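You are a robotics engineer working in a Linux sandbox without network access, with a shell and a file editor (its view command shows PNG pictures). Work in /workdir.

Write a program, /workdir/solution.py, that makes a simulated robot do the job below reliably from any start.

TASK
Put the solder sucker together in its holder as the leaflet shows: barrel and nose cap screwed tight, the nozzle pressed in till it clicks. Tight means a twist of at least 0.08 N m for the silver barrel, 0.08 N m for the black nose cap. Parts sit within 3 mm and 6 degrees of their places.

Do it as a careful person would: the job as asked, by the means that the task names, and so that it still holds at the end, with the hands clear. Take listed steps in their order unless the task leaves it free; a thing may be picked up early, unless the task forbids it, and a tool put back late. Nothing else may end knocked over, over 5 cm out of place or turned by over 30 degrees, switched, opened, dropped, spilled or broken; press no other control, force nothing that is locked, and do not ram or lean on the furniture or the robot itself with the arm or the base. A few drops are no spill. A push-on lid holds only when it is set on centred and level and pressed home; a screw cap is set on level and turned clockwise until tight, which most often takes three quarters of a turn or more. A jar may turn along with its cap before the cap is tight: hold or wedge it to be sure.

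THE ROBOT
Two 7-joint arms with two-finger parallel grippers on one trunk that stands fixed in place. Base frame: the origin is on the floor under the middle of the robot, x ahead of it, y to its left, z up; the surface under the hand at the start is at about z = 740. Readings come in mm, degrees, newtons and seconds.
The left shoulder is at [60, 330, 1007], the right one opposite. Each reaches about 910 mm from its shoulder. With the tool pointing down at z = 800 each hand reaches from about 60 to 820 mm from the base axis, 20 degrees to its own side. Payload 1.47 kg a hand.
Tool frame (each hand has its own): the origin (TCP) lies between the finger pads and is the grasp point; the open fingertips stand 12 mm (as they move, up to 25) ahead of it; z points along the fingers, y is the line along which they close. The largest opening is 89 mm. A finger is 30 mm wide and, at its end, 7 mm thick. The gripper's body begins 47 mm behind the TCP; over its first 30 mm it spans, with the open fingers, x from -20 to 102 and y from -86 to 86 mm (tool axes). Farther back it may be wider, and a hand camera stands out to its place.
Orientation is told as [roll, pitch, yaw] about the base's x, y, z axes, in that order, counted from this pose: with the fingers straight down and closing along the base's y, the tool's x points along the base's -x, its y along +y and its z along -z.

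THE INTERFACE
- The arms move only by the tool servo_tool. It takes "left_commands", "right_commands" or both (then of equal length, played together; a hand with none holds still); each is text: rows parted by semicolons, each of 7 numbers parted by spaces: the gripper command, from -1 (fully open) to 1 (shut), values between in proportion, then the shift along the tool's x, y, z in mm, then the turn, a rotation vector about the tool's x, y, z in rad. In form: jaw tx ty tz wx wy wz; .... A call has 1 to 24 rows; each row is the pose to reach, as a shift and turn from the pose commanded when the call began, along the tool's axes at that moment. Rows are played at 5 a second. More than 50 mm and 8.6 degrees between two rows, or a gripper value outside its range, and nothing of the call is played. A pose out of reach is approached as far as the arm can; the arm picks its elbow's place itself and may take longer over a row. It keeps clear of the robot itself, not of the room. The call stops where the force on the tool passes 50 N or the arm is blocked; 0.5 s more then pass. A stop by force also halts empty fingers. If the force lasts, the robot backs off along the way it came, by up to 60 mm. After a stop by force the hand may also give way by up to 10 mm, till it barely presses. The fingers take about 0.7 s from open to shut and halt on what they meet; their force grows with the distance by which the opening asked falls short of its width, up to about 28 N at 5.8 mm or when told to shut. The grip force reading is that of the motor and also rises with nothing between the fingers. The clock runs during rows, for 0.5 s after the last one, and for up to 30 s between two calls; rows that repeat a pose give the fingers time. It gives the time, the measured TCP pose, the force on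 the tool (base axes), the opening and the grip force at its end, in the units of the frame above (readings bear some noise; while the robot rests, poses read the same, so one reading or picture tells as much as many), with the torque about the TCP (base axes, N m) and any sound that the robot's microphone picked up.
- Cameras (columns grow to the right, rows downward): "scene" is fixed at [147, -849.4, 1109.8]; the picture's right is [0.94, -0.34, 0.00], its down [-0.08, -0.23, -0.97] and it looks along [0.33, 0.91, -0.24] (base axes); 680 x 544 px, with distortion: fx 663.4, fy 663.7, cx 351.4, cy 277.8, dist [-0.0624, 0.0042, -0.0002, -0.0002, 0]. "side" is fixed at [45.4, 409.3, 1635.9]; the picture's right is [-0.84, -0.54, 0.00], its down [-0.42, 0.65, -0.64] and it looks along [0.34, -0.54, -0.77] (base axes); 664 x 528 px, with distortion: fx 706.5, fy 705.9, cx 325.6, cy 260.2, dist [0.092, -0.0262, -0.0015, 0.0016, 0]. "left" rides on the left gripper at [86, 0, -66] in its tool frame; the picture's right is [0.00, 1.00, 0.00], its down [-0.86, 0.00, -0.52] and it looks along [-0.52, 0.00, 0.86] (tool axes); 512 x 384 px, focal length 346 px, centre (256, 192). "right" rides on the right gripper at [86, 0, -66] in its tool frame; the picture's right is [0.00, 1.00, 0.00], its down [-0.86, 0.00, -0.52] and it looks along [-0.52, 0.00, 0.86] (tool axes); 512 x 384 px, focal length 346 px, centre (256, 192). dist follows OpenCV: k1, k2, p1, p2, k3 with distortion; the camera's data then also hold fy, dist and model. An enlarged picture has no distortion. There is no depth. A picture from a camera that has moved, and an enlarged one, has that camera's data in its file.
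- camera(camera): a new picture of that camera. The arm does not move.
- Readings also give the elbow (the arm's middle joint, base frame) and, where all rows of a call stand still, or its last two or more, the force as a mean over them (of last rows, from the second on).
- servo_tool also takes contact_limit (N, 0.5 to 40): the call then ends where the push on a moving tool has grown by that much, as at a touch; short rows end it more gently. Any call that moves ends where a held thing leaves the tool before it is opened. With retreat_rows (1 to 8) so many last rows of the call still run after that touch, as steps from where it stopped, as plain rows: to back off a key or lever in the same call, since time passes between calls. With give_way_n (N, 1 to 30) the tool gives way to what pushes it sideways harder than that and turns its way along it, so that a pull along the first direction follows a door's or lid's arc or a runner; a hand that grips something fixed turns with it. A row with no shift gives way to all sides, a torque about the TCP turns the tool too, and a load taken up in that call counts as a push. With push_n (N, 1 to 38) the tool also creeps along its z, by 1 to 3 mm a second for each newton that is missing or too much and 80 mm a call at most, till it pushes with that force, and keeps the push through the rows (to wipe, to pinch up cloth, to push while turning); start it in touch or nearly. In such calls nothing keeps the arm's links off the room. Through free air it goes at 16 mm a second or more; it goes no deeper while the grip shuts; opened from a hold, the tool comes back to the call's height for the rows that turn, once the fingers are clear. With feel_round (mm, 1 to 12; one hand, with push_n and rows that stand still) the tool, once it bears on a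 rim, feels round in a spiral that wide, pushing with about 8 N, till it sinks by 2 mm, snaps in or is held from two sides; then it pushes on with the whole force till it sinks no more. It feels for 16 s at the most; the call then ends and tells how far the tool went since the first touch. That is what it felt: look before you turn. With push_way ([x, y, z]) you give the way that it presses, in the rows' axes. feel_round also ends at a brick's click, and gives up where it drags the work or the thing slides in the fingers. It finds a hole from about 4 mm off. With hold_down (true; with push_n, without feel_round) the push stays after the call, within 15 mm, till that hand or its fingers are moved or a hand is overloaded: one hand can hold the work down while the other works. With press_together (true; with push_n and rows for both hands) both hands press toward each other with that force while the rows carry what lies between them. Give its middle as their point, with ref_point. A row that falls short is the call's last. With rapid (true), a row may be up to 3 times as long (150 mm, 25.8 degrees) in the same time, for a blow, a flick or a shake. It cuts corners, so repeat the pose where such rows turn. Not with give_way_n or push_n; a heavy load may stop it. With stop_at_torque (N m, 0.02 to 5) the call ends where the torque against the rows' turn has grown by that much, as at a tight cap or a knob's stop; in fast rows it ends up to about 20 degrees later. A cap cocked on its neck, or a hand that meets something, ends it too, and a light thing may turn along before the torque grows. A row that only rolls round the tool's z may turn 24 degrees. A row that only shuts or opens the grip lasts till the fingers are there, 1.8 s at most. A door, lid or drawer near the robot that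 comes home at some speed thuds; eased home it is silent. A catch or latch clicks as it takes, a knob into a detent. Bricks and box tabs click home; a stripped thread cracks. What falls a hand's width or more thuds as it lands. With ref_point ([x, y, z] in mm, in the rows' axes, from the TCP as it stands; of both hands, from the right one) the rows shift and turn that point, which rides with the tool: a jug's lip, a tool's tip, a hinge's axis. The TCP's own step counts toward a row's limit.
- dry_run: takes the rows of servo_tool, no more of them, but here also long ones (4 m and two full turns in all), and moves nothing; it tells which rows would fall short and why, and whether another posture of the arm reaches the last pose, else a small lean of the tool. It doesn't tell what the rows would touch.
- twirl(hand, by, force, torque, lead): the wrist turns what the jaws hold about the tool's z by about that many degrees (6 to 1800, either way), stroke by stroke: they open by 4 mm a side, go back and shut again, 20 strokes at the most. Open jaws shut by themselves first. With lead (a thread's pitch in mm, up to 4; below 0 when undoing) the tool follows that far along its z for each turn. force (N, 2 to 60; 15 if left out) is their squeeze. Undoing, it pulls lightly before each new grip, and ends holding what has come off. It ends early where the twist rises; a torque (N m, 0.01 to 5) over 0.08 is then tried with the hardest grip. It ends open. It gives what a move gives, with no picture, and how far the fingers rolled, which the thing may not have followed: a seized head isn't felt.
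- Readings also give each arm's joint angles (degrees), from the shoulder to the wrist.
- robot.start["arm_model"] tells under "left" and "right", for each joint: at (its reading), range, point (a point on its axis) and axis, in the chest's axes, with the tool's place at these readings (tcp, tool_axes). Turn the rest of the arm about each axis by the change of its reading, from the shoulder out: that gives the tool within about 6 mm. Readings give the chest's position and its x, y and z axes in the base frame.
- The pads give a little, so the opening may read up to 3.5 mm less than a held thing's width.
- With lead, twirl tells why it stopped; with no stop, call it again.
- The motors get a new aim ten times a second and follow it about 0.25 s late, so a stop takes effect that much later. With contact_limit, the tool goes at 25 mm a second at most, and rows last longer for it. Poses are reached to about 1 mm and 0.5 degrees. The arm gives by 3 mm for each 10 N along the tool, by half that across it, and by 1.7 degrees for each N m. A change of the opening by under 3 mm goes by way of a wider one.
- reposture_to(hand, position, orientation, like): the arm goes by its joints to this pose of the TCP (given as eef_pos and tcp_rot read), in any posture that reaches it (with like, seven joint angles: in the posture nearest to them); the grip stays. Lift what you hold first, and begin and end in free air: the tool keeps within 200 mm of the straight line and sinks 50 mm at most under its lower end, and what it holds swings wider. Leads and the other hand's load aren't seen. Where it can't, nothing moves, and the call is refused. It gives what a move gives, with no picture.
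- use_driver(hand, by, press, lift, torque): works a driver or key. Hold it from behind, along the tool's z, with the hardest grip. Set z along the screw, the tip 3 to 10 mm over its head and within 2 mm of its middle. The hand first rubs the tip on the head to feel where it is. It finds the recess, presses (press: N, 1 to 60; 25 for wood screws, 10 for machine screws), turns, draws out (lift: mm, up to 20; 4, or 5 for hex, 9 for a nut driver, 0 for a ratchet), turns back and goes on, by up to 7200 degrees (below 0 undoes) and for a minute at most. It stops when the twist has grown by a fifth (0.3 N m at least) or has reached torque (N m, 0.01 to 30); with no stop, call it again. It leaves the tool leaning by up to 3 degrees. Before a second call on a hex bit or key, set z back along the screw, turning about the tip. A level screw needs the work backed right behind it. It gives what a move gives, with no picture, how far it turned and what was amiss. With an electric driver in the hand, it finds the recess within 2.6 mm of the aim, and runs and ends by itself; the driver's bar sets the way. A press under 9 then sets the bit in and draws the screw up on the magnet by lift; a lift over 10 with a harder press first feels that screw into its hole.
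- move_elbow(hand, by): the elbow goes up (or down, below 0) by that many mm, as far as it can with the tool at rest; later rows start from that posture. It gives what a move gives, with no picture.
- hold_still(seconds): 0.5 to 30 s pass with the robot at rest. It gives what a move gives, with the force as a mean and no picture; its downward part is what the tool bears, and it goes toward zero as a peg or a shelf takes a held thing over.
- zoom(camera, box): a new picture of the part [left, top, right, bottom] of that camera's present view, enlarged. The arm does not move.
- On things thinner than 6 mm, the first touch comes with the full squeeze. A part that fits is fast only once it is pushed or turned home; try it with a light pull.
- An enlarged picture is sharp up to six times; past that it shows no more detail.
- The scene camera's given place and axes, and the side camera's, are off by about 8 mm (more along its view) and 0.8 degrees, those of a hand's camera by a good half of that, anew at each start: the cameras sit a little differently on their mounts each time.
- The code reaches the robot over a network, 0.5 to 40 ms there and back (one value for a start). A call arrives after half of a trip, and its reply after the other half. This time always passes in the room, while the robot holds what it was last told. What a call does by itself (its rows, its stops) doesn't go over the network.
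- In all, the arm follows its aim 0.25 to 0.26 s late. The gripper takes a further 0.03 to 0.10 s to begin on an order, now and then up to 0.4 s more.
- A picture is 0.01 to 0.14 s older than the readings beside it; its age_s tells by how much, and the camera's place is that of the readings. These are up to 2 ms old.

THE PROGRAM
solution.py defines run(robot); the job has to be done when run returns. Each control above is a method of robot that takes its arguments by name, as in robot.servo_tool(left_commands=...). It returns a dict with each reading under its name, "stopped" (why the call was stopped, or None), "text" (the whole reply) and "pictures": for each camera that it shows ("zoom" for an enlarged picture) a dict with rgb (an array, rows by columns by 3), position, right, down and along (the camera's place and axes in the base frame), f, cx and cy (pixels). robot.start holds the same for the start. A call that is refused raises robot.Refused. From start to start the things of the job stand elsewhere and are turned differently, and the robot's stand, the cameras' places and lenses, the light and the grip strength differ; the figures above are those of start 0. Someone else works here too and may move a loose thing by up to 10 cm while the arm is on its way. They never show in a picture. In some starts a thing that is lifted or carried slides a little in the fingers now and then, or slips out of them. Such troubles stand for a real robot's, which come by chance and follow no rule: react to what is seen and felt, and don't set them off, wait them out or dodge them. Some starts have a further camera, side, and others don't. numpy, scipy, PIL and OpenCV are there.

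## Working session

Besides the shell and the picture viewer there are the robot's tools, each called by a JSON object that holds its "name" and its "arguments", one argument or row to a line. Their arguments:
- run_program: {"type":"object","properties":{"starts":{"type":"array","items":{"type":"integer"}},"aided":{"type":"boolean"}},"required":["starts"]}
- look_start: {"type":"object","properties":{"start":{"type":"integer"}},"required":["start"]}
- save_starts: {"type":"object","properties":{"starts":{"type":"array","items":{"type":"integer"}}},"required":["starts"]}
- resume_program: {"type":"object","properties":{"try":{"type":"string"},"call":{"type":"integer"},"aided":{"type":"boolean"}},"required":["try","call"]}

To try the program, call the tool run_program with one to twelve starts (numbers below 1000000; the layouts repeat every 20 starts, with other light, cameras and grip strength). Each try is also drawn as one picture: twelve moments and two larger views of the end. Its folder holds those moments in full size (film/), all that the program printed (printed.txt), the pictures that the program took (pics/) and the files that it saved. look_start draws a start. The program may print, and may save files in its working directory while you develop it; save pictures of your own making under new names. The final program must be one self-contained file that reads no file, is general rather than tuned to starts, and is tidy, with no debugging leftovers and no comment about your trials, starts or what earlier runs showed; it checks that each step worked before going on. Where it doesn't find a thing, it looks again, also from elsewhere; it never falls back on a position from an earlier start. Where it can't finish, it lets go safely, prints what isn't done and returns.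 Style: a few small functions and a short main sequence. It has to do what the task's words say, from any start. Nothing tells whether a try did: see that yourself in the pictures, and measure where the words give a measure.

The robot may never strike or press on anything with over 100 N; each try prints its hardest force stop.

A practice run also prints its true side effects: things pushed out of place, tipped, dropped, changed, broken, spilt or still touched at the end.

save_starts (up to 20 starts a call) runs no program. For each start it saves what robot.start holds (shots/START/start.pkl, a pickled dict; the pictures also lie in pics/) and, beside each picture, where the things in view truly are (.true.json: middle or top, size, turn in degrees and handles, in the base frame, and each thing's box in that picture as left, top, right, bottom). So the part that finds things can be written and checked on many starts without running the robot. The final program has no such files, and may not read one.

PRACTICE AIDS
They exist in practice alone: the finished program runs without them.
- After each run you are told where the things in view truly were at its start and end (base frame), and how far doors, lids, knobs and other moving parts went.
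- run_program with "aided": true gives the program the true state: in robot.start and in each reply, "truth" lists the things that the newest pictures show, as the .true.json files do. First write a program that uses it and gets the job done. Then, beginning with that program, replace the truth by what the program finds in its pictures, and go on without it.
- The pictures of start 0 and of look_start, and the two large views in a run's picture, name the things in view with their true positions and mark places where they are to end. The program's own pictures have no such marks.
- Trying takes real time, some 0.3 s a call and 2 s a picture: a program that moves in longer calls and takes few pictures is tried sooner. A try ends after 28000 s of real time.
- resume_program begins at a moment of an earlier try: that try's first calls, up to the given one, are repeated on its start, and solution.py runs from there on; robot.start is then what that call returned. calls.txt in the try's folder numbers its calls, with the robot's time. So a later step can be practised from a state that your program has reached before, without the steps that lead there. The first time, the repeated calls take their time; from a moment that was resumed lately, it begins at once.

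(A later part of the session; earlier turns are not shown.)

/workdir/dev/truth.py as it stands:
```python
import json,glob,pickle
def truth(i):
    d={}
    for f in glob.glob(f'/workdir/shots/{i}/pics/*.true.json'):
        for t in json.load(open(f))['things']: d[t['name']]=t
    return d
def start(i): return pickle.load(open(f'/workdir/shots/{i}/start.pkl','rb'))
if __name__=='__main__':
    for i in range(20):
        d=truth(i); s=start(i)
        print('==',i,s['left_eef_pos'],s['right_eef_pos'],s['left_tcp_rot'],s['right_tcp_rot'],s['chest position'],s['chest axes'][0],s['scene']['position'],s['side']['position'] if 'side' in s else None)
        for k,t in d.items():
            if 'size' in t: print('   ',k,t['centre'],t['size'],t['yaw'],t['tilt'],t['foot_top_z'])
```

```bash
cd /workdir; sed -i "s/s\['scene'\]/s['pictures']['scene']/; s/s\['side'\]\['position'\] if 'side' in s/s['pictures']['side']['position'] if 'side' in s['pictures']/" dev/truth.py; python3 dev/truth.py;  python3 -c "
import sys; sys.path.insert(0,'dev')
from truth import *
import numpy as np, cv2
for name,rng in (('a',range(0,9)),('b',range(9,20))):
    ims=[start(i)['pictures']['scene']['rgb'] for i in rng]
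    print([im.shape for im in ims])
    ims=[cv2.resize(im,(640,512)) for im in ims]
    for im,i in zip(ims,rng): cv2.putText(im,str(i),(10,30),0,1,(255,0,0),2)
    while len(ims)%3: ims.append(ims[0]*0)
    m=np.vstack([np.hstack(ims[j:j+3]) for j in range(0,len(ims),3)])
    cv2.imwrite(f'dev/scene_{name}.jpg',m[...,::-1])
"
```

```text
== 0 [440.7, 229.4, 1006.2] [429.8, -171.6, 1005.2] [0.0, 0.0, 0.0] [0.0, 0.0, 0.0] [0.1, -0.0, 1006.9] [1.0, 0.0004, 0.0] [ 147.  -849.4 1109.8] [  45.4  409.3 1635.9]
    blue sucker handle [377.0, 0.0, 789.0] [21.0, 24.0, 88.0] -115.0 0 [745.0, 833.0]
    brass piston [416.0, 81.0, 783.0] [15.0, 15.0, 76.0] -115.0 2 [745.0, 821.0]
    steel spring [564.0, 129.0, 760.0] [14.0, 14.0, 40.0] -52.0 0 [740.0, 780.0]
    yellow filter [329.0, 5.0, 771.0] [15.0, 15.0, 10.0] 112.0 0 [766.0, 776.0]
    silver barrel [546.0, 8.0, 777.0] [19.0, 19.0, 75.0] -5.0 0 [740.0, 815.0]
    black nose cap [307.0, 70.0, 774.0] [25.0, 25.0, 16.0] -177.0 0 [766.0, 782.0]
    white nozzle [274.0, 46.0, 774.0] [12.0, 12.0, 28.0] -115.0 0 [760.0, 788.0]
    sucker parts block [347.0, 65.0, 753.0] [140.0, 160.0, 26.0] -115.0 0 [740.0, 766.0]
    silver heat sink [445.0, -390.0, 750.0] [50.0, 30.0, 20.0] -95.0 0 [740.0, 760.0]
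    yellow taped transformer [325.0, -390.0, 754.0] [42.0, 35.0, 28.0] -84.0 0 [740.0, 768.0]
    leaflet [759.0, -107.0, 873.0] [420.0, 193.0, 265.0] -85.0 0 [740.0, 1005.0]
== 1 [426.5, 178.9, 1038.2] [449.1, -112.0, 1005.2] [0.0, -0.1, 0.0] [0.0, 0.0, 0.0] [0.1, -0.0, 1007.0] [1.0, 0.0, 0.0] [ 266.3 1115.1 1097.1] [ 771.9  377.7 1477.5]
    blue sucker handle [485.0, 59.0, 789.0] [21.0, 24.0, 88.0] -99.0 0 [745.0, 833.0]
    brass piston [500.0, 148.0, 783.0] [15.0, 15.0, 76.0] -99.0 2 [745.0, 821.0]
    steel spring [362.0, -85.0, 760.0] [14.0, 14.0, 40.0] 89.0 0 [740.0, 780.0]
    yellow filter [388.0, 169.0, 771.0] [15.0, 15.0, 10.0] -99.0 0 [766.0, 776.0]
    silver barrel [552.0, 148.0, 777.0] [19.0, 19.0, 75.0] -176.0 0 [740.0, 815.0]
    black nose cap [381.0, 121.0, 774.0] [25.0, 25.0, 16.0] -99.0 0 [766.0, 782.0]
    white nozzle [373.0, 74.0, 774.0] [12.0, 12.0, 28.0] -99.0 0 [760.0, 788.0]
    sucker parts block [438.0, 112.0, 753.0] [140.0, 160.0, 26.0] -99.0 0 [740.0, 766.0]
    leaflet [706.0, -19.0, 873.0] [420.0, 193.0, 265.0] -99.0 0 [740.0, 1005.0]
    silver heat sink [445.0, -340.0, 750.0] [50.0, 30.0, 20.0] -95.0 0 [740.0, 760.0]
    yellow taped transformer [325.0, -340.0, 754.0] [42.0, 35.0, 28.0] -84.0 0 [740.0, 768.0]
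== 2 [422.1, 189.5, 1075.0] [486.2, -263.9, 1002.3] [0.0, 0.0, 0.0] [0.0, 0.0, 0.0] [0.0, -0.1, 1007.0] [1.0, 0.0004, 0.0] [  90.6  731.3 1129.7] [ 779.7  413.4 1518.6]
    blue sucker handle [544.0, 71.0, 789.0] [21.0, 24.0, 88.0] -89.0 0 [745.0, 833.0]
    brass piston [543.0, 161.0, 783.0] [15.0, 15.0, 76.0] -89.0 2 [745.0, 821.0]
    steel spring [284.0, -37.0, 760.0] [14.0, 14.0, 40.0] -157.0 0 [740.0, 780.0]
    yellow filter [429.0, 162.0, 771.0] [15.0, 15.0, 10.0] -89.0 0 [766.0, 776.0]
    silver barrel [554.0, -55.0, 777.0] [19.0, 19.0, 75.0] -115.0 0 [740.0, 815.0]
    black nose cap [474.0, 97.0, 774.0] [25.0, 25.0, 16.0] -3.0 0 [766.0, 782.0]
    white nozzle [431.0, 66.0, 774.0] [12.0, 12.0, 28.0] -89.0 0 [760.0, 788.0]
    silver heat sink [495.0, -340.0, 750.0] [50.0, 30.0, 20.0] -95.0 0 [740.0, 760.0]
    yellow taped transformer [375.0, -340.0, 754.0] [42.0, 35.0, 28.0] -84.0 0 [740.0, 768.0]
    sucker parts block [488.0, 116.0, 753.0] [140.0, 160.0, 26.0] -89.0 0 [740.0, 766.0]
    brown flat box [452.0, -540.0, 741.0] [183.0, 138.0, 3.0] -90.0 0 [740.0, 743.0]
== 3 [426.6, 298.2, 1009.6] [492.1, -99.7, 1009.1] [0.0, 0.0, 0.1] [0.0, 0.0, 0.0] [-0.0, 0.0, 1006.9] [1.0, 0.0004, 0.0] [ 143.2  827.4 1172.3] [ 753.3  604.  1488.4]
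    blue sucker handle [559.0, 71.0, 789.0] [21.0, 24.0, 88.0] -88.0 0 [745.0, 833.0]
    brass piston [557.0, 162.0, 783.0] [15.0, 15.0, 76.0] -88.0 2 [745.0, 821.0]
    steel spring [378.0, 103.0, 760.0] [14.0, 14.0, 40.0] -175.0 0 [740.0, 780.0]
    yellow filter [524.0, 150.0, 771.0] [15.0, 15.0, 10.0] -110.0 0 [766.0, 776.0]
    silver barrel [493.0, 225.0, 777.0] [19.0, 19.0, 75.0] 142.0 0 [740.0, 815.0]
    black nose cap [506.0, 56.0, 774.0] [25.0, 25.0, 16.0] 1.0 0 [766.0, 782.0]
    white nozzle [446.0, 65.0, 774.0] [12.0, 12.0, 28.0] -88.0 0 [760.0, 788.0]
    silver heat sink [495.0, -290.0, 750.0] [50.0, 30.0, 20.0] -95.0 0 [740.0, 760.0]
    sucker parts block [503.0, 115.0, 753.0] [140.0, 160.0, 26.0] -88.0 0 [740.0, 766.0]
    yellow taped transformer [375.0, -290.0, 754.0] [42.0, 35.0, 28.0] -84.0 0 [740.0, 768.0]
    leaflet [807.0, -3.0, 873.0] [420.0, 193.0, 265.0] -90.0 0 [740.0, 1005.0]
== 4 [403.5, 227.0, 1031.9] [376.5, -108.2, 1091.3] [0.0, 0.0, 0.0] [0.0, 0.0, 0.0] [0.1, -0.1, 1007.1] [1.0, 0.0, 0.0] [ 120.  -696.3 1115.5] [ 406.3  681.9 1462.7]
    blue sucker handle [554.0, 74.0, 789.0] [21.0, 24.0, 88.0] -90.0 0 [745.0, 833.0]
    brass piston [556.0, 164.0, 783.0] [15.0, 15.0, 76.0] -90.0 2 [745.0, 821.0]
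    steel spring [594.0, -12.0, 760.0] [14.0, 14.0, 40.0] 144.0 0 [740.0, 780.0]
    yellow filter [430.0, 119.0, 771.0] [15.0, 15.0, 10.0] 56.0 0 [766.0, 776.0]
    silver barrel [313.0, 8.0, 777.0] [19.0, 19.0, 75.0] -176.0 0 [740.0, 815.0]
    black nose cap [513.0, 161.0, 774.0] [25.0, 25.0, 16.0] -77.0 0 [766.0, 782.0]
    white nozzle [442.0, 72.0, 774.0] [12.0, 12.0, 28.0] -90.0 0 [760.0, 788.0]
    sucker parts block [500.0, 120.0, 753.0] [140.0, 160.0, 26.0] -90.0 0 [740.0, 766.0]
    yellow taped transformer [375.0, -340.0, 754.0] [42.0, 35.0, 28.0] -84.0 0 [740.0, 768.0]
    silver heat sink [495.0, -340.0, 750.0] [50.0, 30.0, 20.0] -95.0 0 [740.0, 760.0]
    leaflet [771.0, 83.0, 873.0] [420.0, 193.0, 265.0] -89.0 0 [740.0, 1005.0]
== 5 [436.8, 153.2, 1051.9] [371.3, -124.6, 1074.4] [0.0, 0.0, 0.0] [0.0, 0.0, 0.0] [-0.0, 0.1, 1007.1] [1.0, 0.0004, 0.0] [  38.5  670.2 1058.2] [ 402.8 -579.9 1589.2]
    blue sucker handle [513.0, 30.0, 789.0] [21.0, 24.0, 88.0] -106.0 0 [745.0, 833.0]
    brass piston [539.0, 116.0, 783.0] [15.0, 15.0, 76.0] -106.0 2 [745.0, 821.0]
    steel spring [561.0, -64.0, 760.0] [14.0, 14.0, 40.0] -165.0 0 [740.0, 780.0]
    yellow filter [422.0, 163.0, 771.0] [15.0, 15.0, 10.0] 164.0 0 [766.0, 776.0]
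    silver barrel [680.0, 63.0, 777.0] [19.0, 19.0, 75.0] -53.0 0 [740.0, 815.0]
    black nose cap [538.0, 70.0, 774.0] [25.0, 25.0, 16.0] -18.0 0 [766.0, 782.0]
    white nozzle [404.0, 59.0, 774.0] [12.0, 12.0, 28.0] -106.0 0 [760.0, 788.0]
    sucker parts block [473.0, 89.0, 753.0] [140.0, 160.0, 26.0] -106.0 0 [740.0, 766.0]
    yellow taped transformer [425.0, -390.0, 754.0] [42.0, 35.0, 28.0] -84.0 0 [740.0, 768.0]
== 6 [470.3, 246.0, 1007.9] [351.8, -172.3, 1099.9] [0.0, 0.0, 0.1] [0.0, 0.0, 0.0] [0.0, -0.1, 1006.9] [1.0, 0.0004, 0.0] [  51.6 -708.2 1256.3] [ 637.4 -602.5 1476.5]
    blue sucker handle [550.0, 69.0, 789.0] [21.0, 24.0, 88.0] -87.0 0 [745.0, 833.0]
    brass piston [546.0, 160.0, 783.0] [15.0, 15.0, 76.0] -87.0 2 [745.0, 821.0]
    steel spring [304.0, -14.0, 760.0] [14.0, 14.0, 40.0] 129.0 0 [740.0, 780.0]
    yellow filter [503.0, 170.0, 771.0] [15.0, 15.0, 10.0] -75.0 0 [766.0, 776.0]
    silver barrel [645.0, -95.0, 777.0] [19.0, 19.0, 75.0] -87.0 0 [740.0, 815.0]
    black nose cap [472.0, 91.0, 774.0] [25.0, 25.0, 16.0] -13.0 0 [766.0, 782.0]
    white nozzle [438.0, 61.0, 774.0] [12.0, 12.0, 28.0] -87.0 0 [760.0, 788.0]
    sucker parts block [493.0, 112.0, 753.0] [140.0, 160.0, 26.0] -87.0 0 [740.0, 766.0]
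    yellow taped transformer [375.0, -340.0, 754.0] [42.0, 35.0, 28.0] -84.0 0 [740.0, 768.0]
    silver heat sink [495.0, -340.0, 750.0] [50.0, 30.0, 20.0] -95.0 0 [740.0, 760.0]
== 7 [389.6, 39.5, 1100.0] [383.5, -258.8, 1056.4] [0.0, 0.0, 0.0] [0.0, 0.0, 0.0] [-0.1, -0.1, 1007.1] [1.0, 0.0004, 0.0] [  50.8 -893.6 1131.5] [ 823.5 -616.4 1510.3]
    blue sucker handle [600.0, -71.0, 789.0] [21.0, 24.0, 88.0] -94.0 0 [745.0, 833.0]
    brass piston [608.0, 19.0, 783.0] [15.0, 15.0, 76.0] -94.0 2 [745.0, 821.0]
    steel spring [612.0, -187.0, 760.0] [14.0, 14.0, 40.0] -61.0 0 [740.0, 780.0]
    yellow filter [503.0, 5.0, 771.0] [15.0, 15.0, 10.0] 161.0 0 [766.0, 776.0]
    silver barrel [355.0, -174.0, 777.0] [19.0, 19.0, 75.0] 27.0 0 [740.0, 815.0]
    black nose cap [546.0, 19.0, 774.0] [25.0, 25.0, 16.0] 74.0 0 [766.0, 782.0]
    white nozzle [488.0, -65.0, 774.0] [12.0, 12.0, 28.0] -94.0 0 [760.0, 788.0]
    yellow taped transformer [375.0, -490.0, 754.0] [42.0, 35.0, 28.0] -84.0 0 [740.0, 768.0]
    sucker parts block [549.0, -21.0, 753.0] [140.0, 160.0, 26.0] -94.0 0 [740.0, 766.0]
    silver heat sink [495.0, -490.0, 750.0] [50.0, 30.0, 20.0] -95.0 0 [740.0, 760.0]
== 8 [417.1, 281.0, 1017.6] [449.3, -110.3, 1009.4] [0.0, 0.0, 0.0] [0.0, 0.0, 0.0] [0.1, -0.1, 1007.0] [1.0, 0.0, 0.0] [ 103.4 -643.7 1240.8] [ 742.4  581.4 1456.3]
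    blue sucker handle [570.0, 128.0, 789.0] [21.0, 24.0, 88.0] -88.0 0 [745.0, 833.0]
    brass piston [567.0, 218.0, 783.0] [15.0, 15.0, 76.0] -88.0 2 [745.0, 821.0]
    steel spring [380.0, -40.0, 760.0] [14.0, 14.0, 40.0] 174.0 0 [740.0, 780.0]
    yellow filter [475.0, 221.0, 771.0] [15.0, 15.0, 10.0] -24.0 0 [766.0, 776.0]
    silver barrel [529.0, 58.0, 777.0] [19.0, 19.0, 75.0] -4.0 0 [740.0, 815.0]
    black nose cap [578.0, 171.0, 774.0] [25.0, 25.0, 16.0] 96.0 0 [766.0, 782.0]
    white nozzle [458.0, 121.0, 774.0] [12.0, 12.0, 28.0] -88.0 0 [760.0, 788.0]
    sucker parts block [514.0, 171.0, 753.0] [140.0, 160.0, 26.0] -88.0 0 [740.0, 766.0]
    silver heat sink [445.0, -290.0, 750.0] [50.0, 30.0, 20.0] -95.0 0 [740.0, 760.0]
    yellow taped transformer [325.0, -290.0, 754.0] [42.0, 35.0, 28.0] -84.0 0 [740.0, 768.0]
    leaflet [747.0, -14.0, 873.0] [420.0, 193.0, 265.0] -87.0 0 [740.0, 1005.0]
== 9 [377.3, 268.0, 1100.0] [385.3, -70.9, 1079.3] [0.0, 0.0, 0.0] [0.0, 0.0, 0.0] [0.0, -0.1, 1007.0] [1.0, 0.0, 0.0] [  92.4 -644.9 1193.7] [  80.2  730.2 1346.1]
    blue sucker handle [418.0, 108.0, 789.0] [21.0, 24.0, 88.0] -97.0 0 [745.0, 833.0]
    brass piston [429.0, 198.0, 783.0] [15.0, 15.0, 76.0] -97.0 2 [745.0, 821.0]
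    steel spring [496.0, -53.0, 760.0] [14.0, 14.0, 40.0] -1.0 0 [740.0, 780.0]
    yellow filter [371.0, 191.0, 771.0] [15.0, 15.0, 10.0] 166.0 0 [766.0, 776.0]
    silver barrel [501.0, 145.0, 777.0] [19.0, 19.0, 75.0] 6.0 0 [740.0, 815.0]
    black nose cap [348.0, 123.0, 774.0] [25.0, 25.0, 16.0] 110.0 0 [766.0, 782.0]
    white nozzle [306.0, 119.0, 774.0] [12.0, 12.0, 28.0] -97.0 0 [760.0, 788.0]
    sucker parts block [369.0, 160.0, 753.0] [140.0, 160.0, 26.0] -97.0 0 [740.0, 766.0]
    yellow taped transformer [325.0, -290.0, 754.0] [42.0, 35.0, 28.0] -84.0 0 [740.0, 768.0]
    silver heat sink [445.0, -290.0, 750.0] [50.0, 30.0, 20.0] -95.0 0 [740.0, 760.0]
    leaflet [709.0, 45.0, 873.0] [420.0, 193.0, 265.0] -89.0 0 [740.0, 1005.0]
== 10 [443.3, 276.2, 1055.9] [427.5, -177.5, 1041.7] [0.0, 0.0, 0.0] [0.0, 0.0, 0.0] [-0.0, -0.0, 1007.1] [1.0, 0.0004, 0.0] [  49.1 -840.6 1067.4] [-161.6  478.4 1491.4]
    blue sucker handle [512.0, 18.0, 789.0] [21.0, 24.0, 88.0] -108.0 0 [745.0, 833.0]
    brass piston [541.0, 103.0, 783.0] [15.0, 15.0, 76.0] -108.0 2 [745.0, 821.0]
    steel spring [346.0, 87.0, 760.0] [14.0, 14.0, 40.0] 62.0 0 [740.0, 780.0]
    yellow filter [458.0, 83.0, 771.0] [15.0, 15.0, 10.0] 141.0 0 [766.0, 776.0]
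    silver barrel [268.0, 64.0, 777.0] [19.0, 19.0, 75.0] -149.0 0 [740.0, 815.0]
    black nose cap [419.0, 96.0, 774.0] [25.0, 25.0, 16.0] -108.0 0 [766.0, 782.0]
    white nozzle [405.0, 50.0, 774.0] [12.0, 12.0, 28.0] -108.0 0 [760.0, 788.0]
    leaflet [710.0, -149.0, 873.0] [420.0, 193.0, 265.0] -89.0 0 [740.0, 1005.0]
    silver heat sink [445.0, -390.0, 750.0] [50.0, 30.0, 20.0] -95.0 0 [740.0, 760.0]
    sucker parts block [475.0, 78.0, 753.0] [140.0, 160.0, 26.0] -108.0 0 [740.0, 766.0]
    yellow taped transformer [325.0, -390.0, 754.0] [42.0, 35.0, 28.0] -84.0 0 [740.0, 768.0]
== 11 [454.5, 88.1, 1011.1] [488.6, -425.1, 998.6] [0.0, 0.0, 0.0] [0.0, 0.0, 0.0] [-0.1, 0.1, 1007.0] [1.0, 0.0004, 0.0] [  74.2 -922.7 1139.9] [ 773.1 -499.6 1548.7]
    blue sucker handle [402.0, -84.0, 789.0] [21.0, 24.0, 88.0] -59.0 0 [745.0, 833.0]
    brass piston [356.0, -6.0, 783.0] [15.0, 15.0, 76.0] -59.0 2 [745.0, 821.0]
    steel spring [489.0, 21.0, 760.0] [14.0, 14.0, 40.0] 136.0 0 [740.0, 780.0]
    yellow filter [268.0, -46.0, 771.0] [15.0, 15.0, 10.0] 131.0 0 [766.0, 776.0]
    silver barrel [546.0, -229.0, 777.0] [19.0, 19.0, 75.0] 93.0 0 [740.0, 815.0]
    black nose cap [289.0, -86.0, 774.0] [25.0, 25.0, 16.0] -123.0 0 [766.0, 782.0]
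    white nozzle [307.0, -144.0, 774.0] [12.0, 12.0, 28.0] -59.0 0 [760.0, 788.0]
    silver heat sink [445.0, -490.0, 750.0] [50.0, 30.0, 20.0] -95.0 0 [740.0, 760.0]
    yellow taped transformer [325.0, -490.0, 754.0] [42.0, 35.0, 28.0] -84.0 0 [740.0, 768.0]
    sucker parts block [331.0, -73.0, 753.0] [140.0, 160.0, 26.0] -59.0 0 [740.0, 766.0]
    leaflet [712.0, -239.0, 873.0] [420.0, 193.0, 265.0] -90.0 0 [740.0, 1005.0]
== 12 [375.0, 113.2, 1085.2] [434.7, -159.1, 1021.3] [0.0, 0.0, 0.0] [0.0, 0.0, 0.0] [0.1, -0.0, 1006.8] [1.0, 0.0004, 0.0] [ 119.2  620.5 1225.1] [ 379.6 -700.3 1444.7]
    blue sucker handle [603.0, -14.0, 789.0] [21.0, 24.0, 88.0] -115.0 0 [745.0, 833.0]
    brass piston [643.0, 67.0, 783.0] [15.0, 15.0, 76.0] -115.0 2 [745.0, 821.0]
    steel spring [673.0, 56.0, 760.0] [14.0, 14.0, 40.0] -43.0 0 [740.0, 780.0]
    yellow filter [541.0, 119.0, 771.0] [15.0, 15.0, 10.0] -115.0 0 [766.0, 776.0]
    silver barrel [430.0, -36.0, 777.0] [19.0, 19.0, 75.0] 35.0 0 [740.0, 815.0]
    black nose cap [586.0, 78.0, 774.0] [25.0, 25.0, 16.0] 3.0 0 [766.0, 782.0]
    white nozzle [500.0, 32.0, 774.0] [12.0, 12.0, 28.0] -115.0 0 [760.0, 788.0]
    sucker parts block [573.0, 51.0, 753.0] [140.0, 160.0, 26.0] -115.0 0 [740.0, 766.0]
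    yellow taped transformer [425.0, -440.0, 754.0] [42.0, 35.0, 28.0] -84.0 0 [740.0, 768.0]
    silver heat sink [545.0, -440.0, 750.0] [50.0, 30.0, 20.0] -95.0 0 [740.0, 760.0]
== 13 [426.9, 178.8, 1003.4] [445.5, -124.8, 1017.4] [0.0, 0.0, 0.0] [0.0, 0.0, 0.0] [0.0, 0.0, 1006.9] [1.0, 0.0, 0.0] [ 105.5  699.  1086.9] [ 764.8  395.  1482. ]
    blue sucker handle [502.0, 59.0, 789.0] [21.0, 24.0, 88.0] -94.0 0 [745.0, 833.0]
    brass piston [509.0, 150.0, 783.0] [15.0, 15.0, 76.0] -94.0 2 [745.0, 821.0]
    steel spring [541.0, -117.0, 760.0] [14.0, 14.0, 40.0] -150.0 0 [740.0, 780.0]
    yellow filter [483.0, 106.0, 771.0] [15.0, 15.0, 10.0] -116.0 0 [766.0, 776.0]
    silver barrel [593.0, 164.0, 777.0] [19.0, 19.0, 75.0] 132.0 0 [740.0, 815.0]
    black nose cap [393.0, 112.0, 774.0] [25.0, 25.0, 16.0] -94.0 0 [766.0, 782.0]
    white nozzle [390.0, 65.0, 774.0] [12.0, 12.0, 28.0] -94.0 0 [760.0, 788.0]
    sucker parts block [451.0, 109.0, 753.0] [140.0, 160.0, 26.0] -94.0 0 [740.0, 766.0]
    leaflet [719.0, -86.0, 873.0] [420.0, 193.0, 265.0] -90.0 0 [740.0, 1005.0]
    silver heat sink [495.0, -340.0, 750.0] [50.0, 30.0, 20.0] -95.0 0 [740.0, 760.0]
    yellow taped transformer [375.0, -340.0, 754.0] [42.0, 35.0, 28.0] -84.0 0 [740.0, 768.0]
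== 14 [399.2, 234.3, 1059.7] [370.5, -126.9, 1089.2] [0.0, 0.0, 0.0] [0.0, 0.0, 0.0] [0.0, -0.1, 1006.9] [1.0, 0.0004, 0.0] [   4.8 -617.2 1227.8] [ 729.5 -380.4 1513.3]
    blue sucker handle [543.0, 66.0, 789.0] [21.0, 24.0, 88.0] -85.0 0 [745.0, 833.0]
    brass piston [536.0, 156.0, 783.0] [15.0, 15.0, 76.0] -85.0 2 [745.0, 821.0]
    steel spring [587.0, -14.0, 760.0] [14.0, 14.0, 40.0] 8.0 0 [740.0, 780.0]
    yellow filter [537.0, 120.0, 771.0] [15.0, 15.0, 10.0] 21.0 0 [766.0, 776.0]
    silver barrel [339.0, 78.0, 777.0] [19.0, 19.0, 75.0] -135.0 0 [740.0, 815.0]
    black nose cap [427.0, 101.0, 774.0] [25.0, 25.0, 16.0] -85.0 0 [766.0, 782.0]
    white nozzle [431.0, 54.0, 774.0] [12.0, 12.0, 28.0] -85.0 0 [760.0, 788.0]
    sucker parts block [484.0, 107.0, 753.0] [140.0, 160.0, 26.0] -85.0 0 [740.0, 766.0]
    yellow taped transformer [375.0, -340.0, 754.0] [42.0, 35.0, 28.0] -84.0 0 [740.0, 768.0]
    silver heat sink [495.0, -340.0, 750.0] [50.0, 30.0, 20.0] -95.0 0 [740.0, 760.0]
== 15 [420.4, 193.5, 1016.2] [445.6, -124.4, 1055.1] [0.0, 0.0, 0.0] [0.0, 0.0, 0.0] [-0.0, 0.1, 1006.9] [1.0, 0.0, 0.0] [ 160.2  767.2 1098.2] [ 707.3 -341.1 1568.5]
    blue sucker handle [560.0, 94.0, 789.0] [21.0, 24.0, 88.0] -119.0 0 [745.0, 833.0]
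    brass piston [605.0, 172.0, 783.0] [15.0, 15.0, 76.0] -119.0 2 [745.0, 821.0]
    steel spring [429.0, -31.0, 760.0] [14.0, 14.0, 40.0] -87.0 0 [740.0, 780.0]
    yellow filter [531.0, 204.0, 771.0] [15.0, 15.0, 10.0] -83.0 0 [766.0, 776.0]
    silver barrel [404.0, 43.0, 777.0] [19.0, 19.0, 75.0] -89.0 0 [740.0, 815.0]
    black nose cap [493.0, 175.0, 774.0] [25.0, 25.0, 16.0] -74.0 0 [766.0, 782.0]
    white nozzle [461.0, 147.0, 774.0] [12.0, 12.0, 28.0] -119.0 0 [760.0, 788.0]
    sucker parts block [535.0, 161.0, 753.0] [140.0, 160.0, 26.0] -119.0 0 [740.0, 766.0]
    silver heat sink [495.0, -340.0, 750.0] [50.0, 30.0, 20.0] -95.0 0 [740.0, 760.0]
    yellow taped transformer [375.0, -340.0, 754.0] [42.0, 35.0, 28.0] -84.0 0 [740.0, 768.0]
    leaflet [802.0, 53.0, 873.0] [420.0, 193.0, 265.0] -86.0 0 [740.0, 1005.0]
== 16 [444.0, 270.0, 1013.8] [455.9, -79.4, 1029.8] [0.0, 0.0, 0.0] [0.0, 0.0, 0.1] [0.0, -0.0, 1007.0] [1.0, 0.0004, 0.0] [  45.9 -625.6 1189.9] [ 368.7  770.4 1372.8]
    blue sucker handle [528.0, 45.0, 789.0] [21.0, 24.0, 88.0] -89.0 0 [745.0, 833.0]
    brass piston [527.0, 135.0, 783.0] [15.0, 15.0, 76.0] -89.0 2 [745.0, 821.0]
    steel spring [598.0, 172.0, 760.0] [14.0, 14.0, 40.0] -86.0 0 [740.0, 780.0]
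    yellow filter [421.0, 116.0, 771.0] [15.0, 15.0, 10.0] 77.0 0 [766.0, 776.0]
    silver barrel [281.0, 164.0, 777.0] [19.0, 19.0, 75.0] 74.0 0 [740.0, 815.0]
    black nose cap [468.0, 34.0, 774.0] [25.0, 25.0, 16.0] -108.0 0 [766.0, 782.0]
    white nozzle [415.0, 41.0, 774.0] [12.0, 12.0, 28.0] -89.0 0 [760.0, 788.0]
    sucker parts block [472.0, 90.0, 753.0] [140.0, 160.0, 26.0] -89.0 0 [740.0, 766.0]
    leaflet [736.0, 65.0, 873.0] [420.0, 193.0, 265.0] -92.0 0 [740.0, 1005.0]
    silver heat sink [445.0, -340.0, 750.0] [50.0, 30.0, 20.0] -95.0 0 [740.0, 760.0]
== 17 [411.1, 212.2, 1062.8] [375.8, -110.2, 1095.7] [0.0, 0.0, 0.0] [0.0, 0.0, 0.0] [0.1, 0.0, 1006.8] [1.0, 0.0, 0.0] [ -70.4  610.8 1061.3] [ 179.8 -525.5 1396.3]
    blue sucker handle [602.0, 58.0, 789.0] [21.0, 24.0, 88.0] -91.0 0 [745.0, 833.0]
    brass piston [605.0, 149.0, 783.0] [15.0, 15.0, 76.0] -91.0 2 [745.0, 821.0]
    steel spring [436.0, -51.0, 760.0] [14.0, 14.0, 40.0] -83.0 0 [740.0, 780.0]
    yellow filter [561.0, 47.0, 771.0] [15.0, 15.0, 10.0] -147.0 0 [766.0, 776.0]
    silver barrel [683.0, 45.0, 777.0] [19.0, 19.0, 75.0] -163.0 0 [740.0, 815.0]
    black nose cap [508.0, 144.0, 774.0] [25.0, 25.0, 16.0] 95.0 0 [766.0, 782.0]
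    white nozzle [490.0, 58.0, 774.0] [12.0, 12.0, 28.0] -91.0 0 [760.0, 788.0]
    sucker parts block [549.0, 105.0, 753.0] [140.0, 160.0, 26.0] -91.0 0 [740.0, 766.0]
    yellow taped transformer [425.0, -340.0, 754.0] [42.0, 35.0, 28.0] -84.0 0 [740.0, 768.0]
    silver heat sink [545.0, -340.0, 750.0] [50.0, 30.0, 20.0] -95.0 0 [740.0, 760.0]
== 18 [388.5, 48.4, 1099.9] [469.6, -417.2, 1015.5] [0.0, 0.0, 0.0] [0.0, 0.0, 0.0] [0.0, 0.0, 1007.1] [1.0, 0.0, 0.0] [ 181.2  611.7 1197. ] [ 118.5 -875.8 1352.8]
    blue sucker handle [504.0, -84.0, 789.0] [21.0, 24.0, 88.0] -78.0 0 [745.0, 833.0]
    brass piston [486.0, 5.0, 783.0] [15.0, 15.0, 76.0] -78.0 2 [745.0, 821.0]
    steel spring [279.0, -129.0, 760.0] [14.0, 14.0, 40.0] -110.0 0 [740.0, 780.0]
    yellow filter [373.0, -64.0, 771.0] [15.0, 15.0, 10.0] 37.0 0 [766.0, 776.0]
    silver barrel [565.0, -110.0, 777.0] [19.0, 19.0, 75.0] 112.0 0 [740.0, 815.0]
    black nose cap [434.0, -102.0, 774.0] [25.0, 25.0, 16.0] -75.0 0 [766.0, 782.0]
    white nozzle [395.0, -110.0, 774.0] [12.0, 12.0, 28.0] -78.0 0 [760.0, 788.0]
    silver heat sink [445.0, -490.0, 750.0] [50.0, 30.0, 20.0] -95.0 0 [740.0, 760.0]
    yellow taped transformer [325.0, -490.0, 754.0] [42.0, 35.0, 28.0] -84.0 0 [740.0, 768.0]
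    sucker parts block [441.0, -51.0, 753.0] [140.0, 160.0, 26.0] -78.0 0 [740.0, 766.0]
    brown flat box [401.0, -690.0, 741.0] [183.0, 138.0, 3.0] -90.0 0 [740.0, 743.0]
== 19 [422.5, 189.2, 1080.5] [439.7, -144.3, 1008.2] [0.0, 0.0, 0.0] [0.0, 0.0, 0.0] [0.0, -0.0, 1007.1] [1.0, 0.0004, 0.0] [  81.7 -712.7 1134.8] [ 164.   675.3 1399.1]
    blue sucker handle [369.0, -7.0, 789.0] [21.0, 24.0, 88.0] -88.0 0 [745.0, 833.0]
    brass piston [368.0, 84.0, 783.0] [15.0, 15.0, 76.0] -88.0 2 [745.0, 821.0]
    steel spring [265.0, 179.0, 760.0] [14.0, 14.0, 40.0] 24.0 0 [740.0, 780.0]
    yellow filter [330.0, 101.0, 771.0] [15.0, 15.0, 10.0] 107.0 0 [766.0, 776.0]
    silver barrel [489.0, -2.0, 777.0] [19.0, 19.0, 75.0] -167.0 0 [740.0, 815.0]
    black nose cap [255.0, 36.0, 774.0] [25.0, 25.0, 16.0] -88.0 0 [766.0, 782.0]
    white nozzle [257.0, -12.0, 774.0] [12.0, 12.0, 28.0] -88.0 0 [760.0, 788.0]
    silver heat sink [445.0, -340.0, 750.0] [50.0, 30.0, 20.0] -95.0 0 [740.0, 760.0]
    sucker parts block [313.0, 38.0, 753.0] [140.0, 160.0, 26.0] -88.0 0 [740.0, 766.0]
    yellow taped transformer [325.0, -340.0, 754.0] [42.0, 35.0, 28.0] -84.0 0 [740.0, 768.0]
    leaflet [715.0, 91.0, 873.0] [420.0, 193.0, 265.0] -76.0 0 [740.0, 1005.0]
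[(544, 680, 3), (544, 680, 3), (544, 680, 3), (544, 680, 3), (544, 680, 3), (544, 680, 3), (544, 680, 3), (544, 680, 3), (544, 680, 3)]
[(544, 680, 3), (544, 680, 3), (544, 680, 3), (544, 680, 3), (544, 680, 3), (544, 680, 3), (544, 680, 3), (544, 680, 3), (544, 680, 3), (544, 680, 3), (544, 680, 3)]
```

View /workdir/dev/scene_a.jpg

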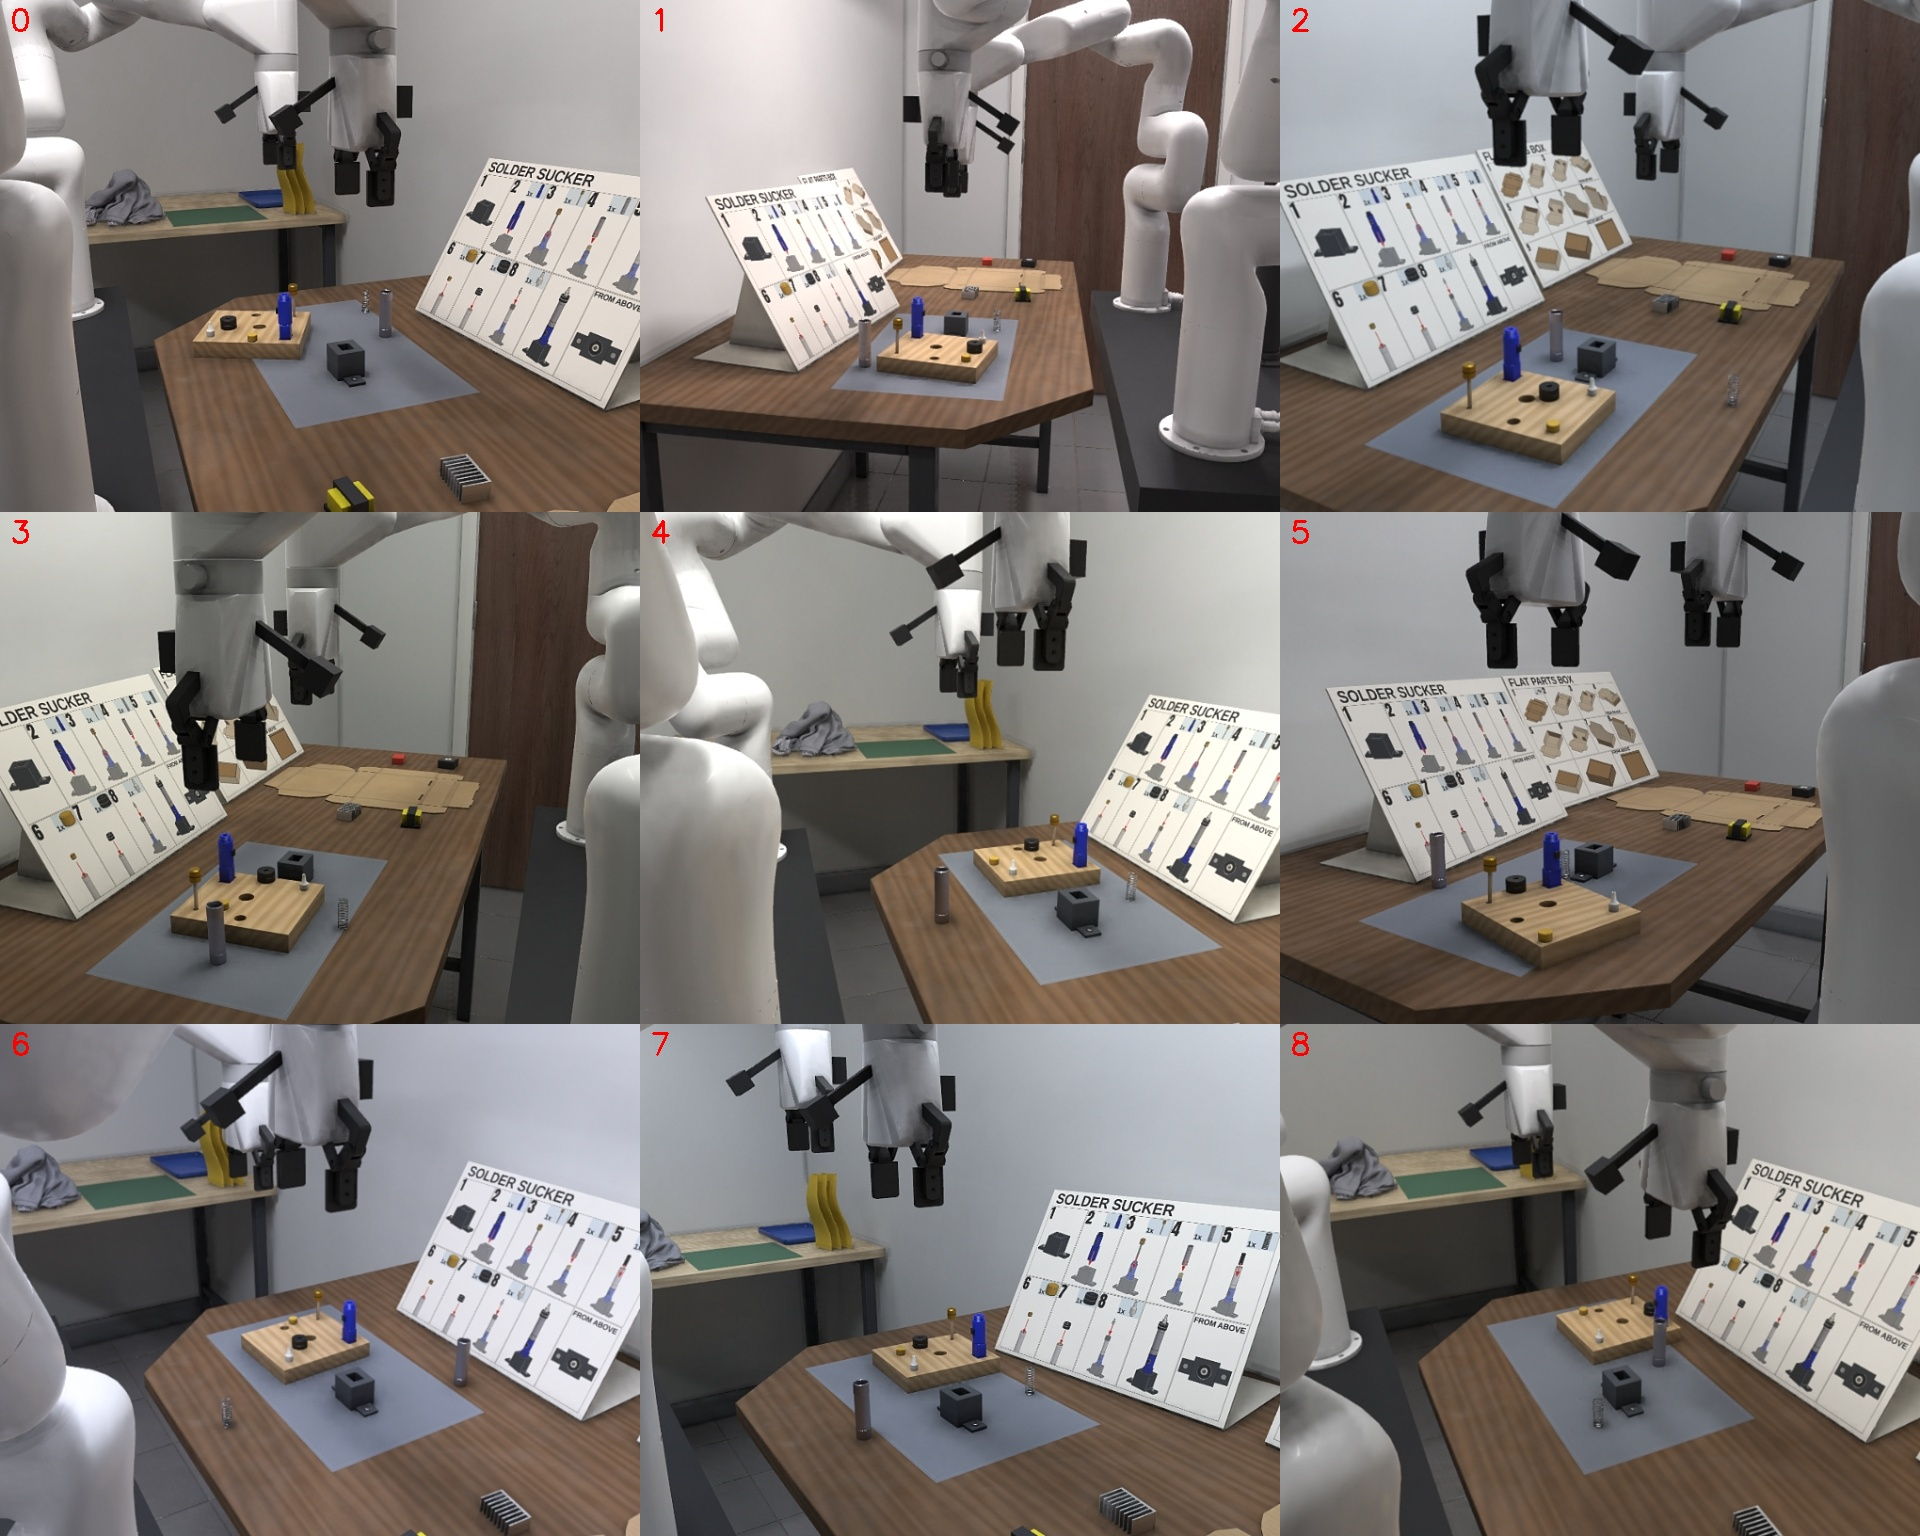

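View /workdir/dev/scene_b.jpg

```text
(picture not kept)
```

```bash
cd /workdir; cat > solution.py <<'E'
import numpy as np, cv2
def run(robot):
    def z(cam, box, name):
        r = robot.zoom(camera=cam, box=box)
        p = r['pictures']['zoom']
        print(name, p['rgb'].shape, {k:v for k,v in p.items() if k!='rgb'}, r['text'][:300], list(r.keys()))
        cv2.imwrite(name+'.png', p['rgb'][...,::-1])
    z('scene',[400,170,560,310],'leaf_a')
    z('scene',[520,190,680,330],'leaf_b')
    z('scene',[370,260,530,400],'leaf_c')
    z('scene',[490,300,650,440],'leaf_d')
    z('scene',[240,280,400,410],'parts')
    print(robot.start.get('truth'))
E
```

```text
(no output)
```

{"name": "run_program", "arguments": {
  "starts": [7],
  "aided": true
}}

```text
start 7: the program ran to its end; ended at 0 s after 5 calls; force stops 0; side effects: none; picture: runs/002_start7/film.png
truly, at the start (base frame, mm): blue sucker handle middle [600.0, -71.0, 789.0], turned -94.0 degrees; brass piston middle [608.0, 19.0, 783.0], turned -94.0 degrees; steel spring middle [612.0, -187.0, 760.0], turned -61.0 degrees; yellow filter middle [503.0, 5.0, 771.0], turned 161.0 degrees; silver barrel middle [355.0, -174.0, 777.0], turned 27.0 degrees; black nose cap middle [546.0, 19.0, 774.0], turned 74.0 degrees; white nozzle middle [488.0, -65.0, 774.0], turned -94.0 degrees; yellow taped transformer middle [375.0, -490.0, 754.0], turned -84.0 degrees; sucker parts block middle [549.0, -21.0, 753.0], turned -94.0 degrees; silver heat sink middle [495.0, -490.0, 750.0], turned -95.0 degrees; brown flat box left front ear middle [357.0, -576.0, 741.0], turned to -0.0 degrees (shut 90.0, open 0.0)
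truly, at the end (base frame, mm): blue sucker handle middle [600.0, -71.0, 789.0], turned -94.0 degrees; brass piston middle [608.0, 19.0, 783.0], turned -94.0 degrees; steel spring middle [612.0, -187.0, 760.0], turned -61.0 degrees; yellow filter middle [503.0, 5.0, 771.0], turned 161.0 degrees; silver barrel middle [355.0, -174.0, 777.0], turned 27.0 degrees; black nose cap middle [546.0, 19.0, 774.0], turned 74.0 degrees; white nozzle middle [488.0, -65.0, 774.0], turned -94.0 degrees; yellow taped transformer middle [375.0, -490.0, 754.0], turned -84.0 degrees; sucker parts block middle [549.0, -21.0, 753.0], turned -94.0 degrees; silver heat sink middle [495.0, -490.0, 750.0], turned -95.0 degrees; brown flat box left front ear middle [357.0, -576.0, 741.0], turned to -0.0 degrees (shut 90.0, open 0.0)
truly, parts that move: brown flat box left front ear turns from 90 (shut) to 0 (open) degrees: -0 at the start, -0 to -0 on the way, -0 at the end
 of its own', 'truth', 'pictures']
leaf_d (545, 680, 3) {'position': array([  50.8, -893.6, 1131.5]), 'right': array([ 0.8425, -0.5388,  0.    ]), 'down': array([-0.1237, -0.1935, -0.9733]), 'along': array([ 0.5244,  0.8199, -0.2296]), 'f': 2675.6, 'cx': -506.9, 'cy': -85.3, 'age_s': 0.071} 3.83 times; it has an f, cx and cy of its own ['stopped', 'text', '3.83 times; it has an f, cx and cy of its own', 'truth', 'pictures']
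parts (545, 680, 3) {'position': array([  50.8, -893.6, 1131.5]), 'right': array([ 0.8425, -0.5388,  0.    ]), 'down': array([-0.1237, -0.1935, -0.9733]), 'along': array([ 0.5244,  0.8199, -0.2296]), 'f': 2920.4, 'cx': 471.7, 'cy': -9.4, 'age_s': 0.044} 4.18 times; it has an f, cx and cy of its own ['stopped', 'text', '4.18 times; it has an f, cx and cy of its own', 'truth', 'pictures']
[{'name': 'blue sucker handle', 'centre': [600.0, -71.0, 789.0], 'size': [21.0, 24.0, 88.0], 'yaw': -94.0, 'tilt': 0, 'foot_top_z': [745.0, 833.0]}, {'name': 'brass piston', 'centre': [608.0, 19.0, 783.0], 'size': [15.0, 15.0, 76.0], 'yaw': -94.0, 'tilt': 2, 'foot_top_z': [745.0, 821.0]}, {'name': 'steel spring', 'centre': [612.0, -187.0, 760.0], 'size': [14.0, 14.0, 40.0], 'yaw': -61.0, 'tilt': 0, 'foot_top_z': [740.0, 780.0]}, {'name': 'yellow filter', 'centre': [503.0, 5.0, 771.0], 'size': [15.0, 15.0, 10.0], 'yaw': 161.0, 'tilt': 0, 'foot_top_z': [766.0, 776.0]}, {'name': 'silver barrel', 'centre': [355.0, -174.0, 777.0], 'size': [19.0, 19.0, 75.0], 'yaw': 27.0, 'tilt': 0, 'foot_top_z': [740.0, 815.0]}, {'name': 'black nose cap', 'centre': [546.0, 19.0, 774.0], 'size': [25.0, 25.0, 16.0], 'yaw': 74.0, 'tilt': 0, 'foot_top_z': [766.0, 782.0]}, {'name': 'white nozzle', 'centre': [488.0, -65.0, 774.0], 'size': [12.0, 12.0, 28.0], 'yaw': -94.0, 'tilt': 0, 'foot_top_z': [760.0, 788.0]}, {'name': 'yellow taped transformer', 'centre': [375.0, -490.0, 754.0], 'size': [42.0, 35.0, 28.0], 'yaw': -84.0, 'tilt': 0, 'foot_top_z': [740.0, 768.0]}, {'name': 'sucker parts block', 'centre': [549.0, -21.0, 753.0], 'size': [140.0, 160.0, 26.0], 'yaw': -94.0, 'tilt': 0, 'foot_top_z': [740.0, 766.0]}, {'name': 'silver heat sink', 'centre': [495.0, -490.0, 750.0], 'size': [50.0, 30.0, 20.0], 'yaw': -95.0,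 'tilt': 0, 'foot_top_z': [740.0, 760.0]}, {'name': 'brown flat box left front ear', 'centre': [357.0, -576.0, 741.0], 'handles': [[335.0, -585.0, 741.0]], 'moves': 'turns', 'axis': [0.0, 1.0, 0.0], 'pivot': [386.0, -575.0, 741.0], 'now': -0.0, 'shut_open': [90.0, 0.0]}]
```

```bash
cd /workdir; ls -R runs/002_start7; cat runs/002_start7/calls.txt; python3 -c "
import cv2,numpy as np
d='runs/002_start7/'
import glob
f=lambda n: cv2.imread(glob.glob(d+'**/'+n+'.png',recursive=True)[0])[:544]
cv2.imwrite('dev/v.png',np.vstack([np.hstack([f('leaf_a'),f('leaf_b')]),np.hstack([f('leaf_c'),f('leaf_d')])]))
cv2.imwrite('dev/v2.png',f('parts'))
"
```

```text
runs/002_start7:
calls.txt
film
film.png
leaf_a.png
leaf_b.png
leaf_c.png
leaf_d.png
parts.png
pics
printed.txt
solution.py

runs/002_start7/film:
00_0s.png
01_0s.png
02_0s.png
03_0s.png
04_0s.png
05_0s.png
06_0s.png
07_0s.png
08_0s.png
09_0s.png
10_0s.png
11_0s.png

runs/002_start7/pics:
000_left.json
000_left.png
000_right.json
000_right.png
000_scene.json
000_scene.png
000_side.json
000_side.png
001_zoom.json
001_zoom.png
002_zoom.json
002_zoom.png
003_zoom.json
003_zoom.png
004_zoom.json
004_zoom.png
005_zoom.json
005_zoom.png
1 0.1 s zoom
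2 0.1 s zoom
3 0.1 s zoom
4 0.2 s zoom
5 0.2 s zoom
```

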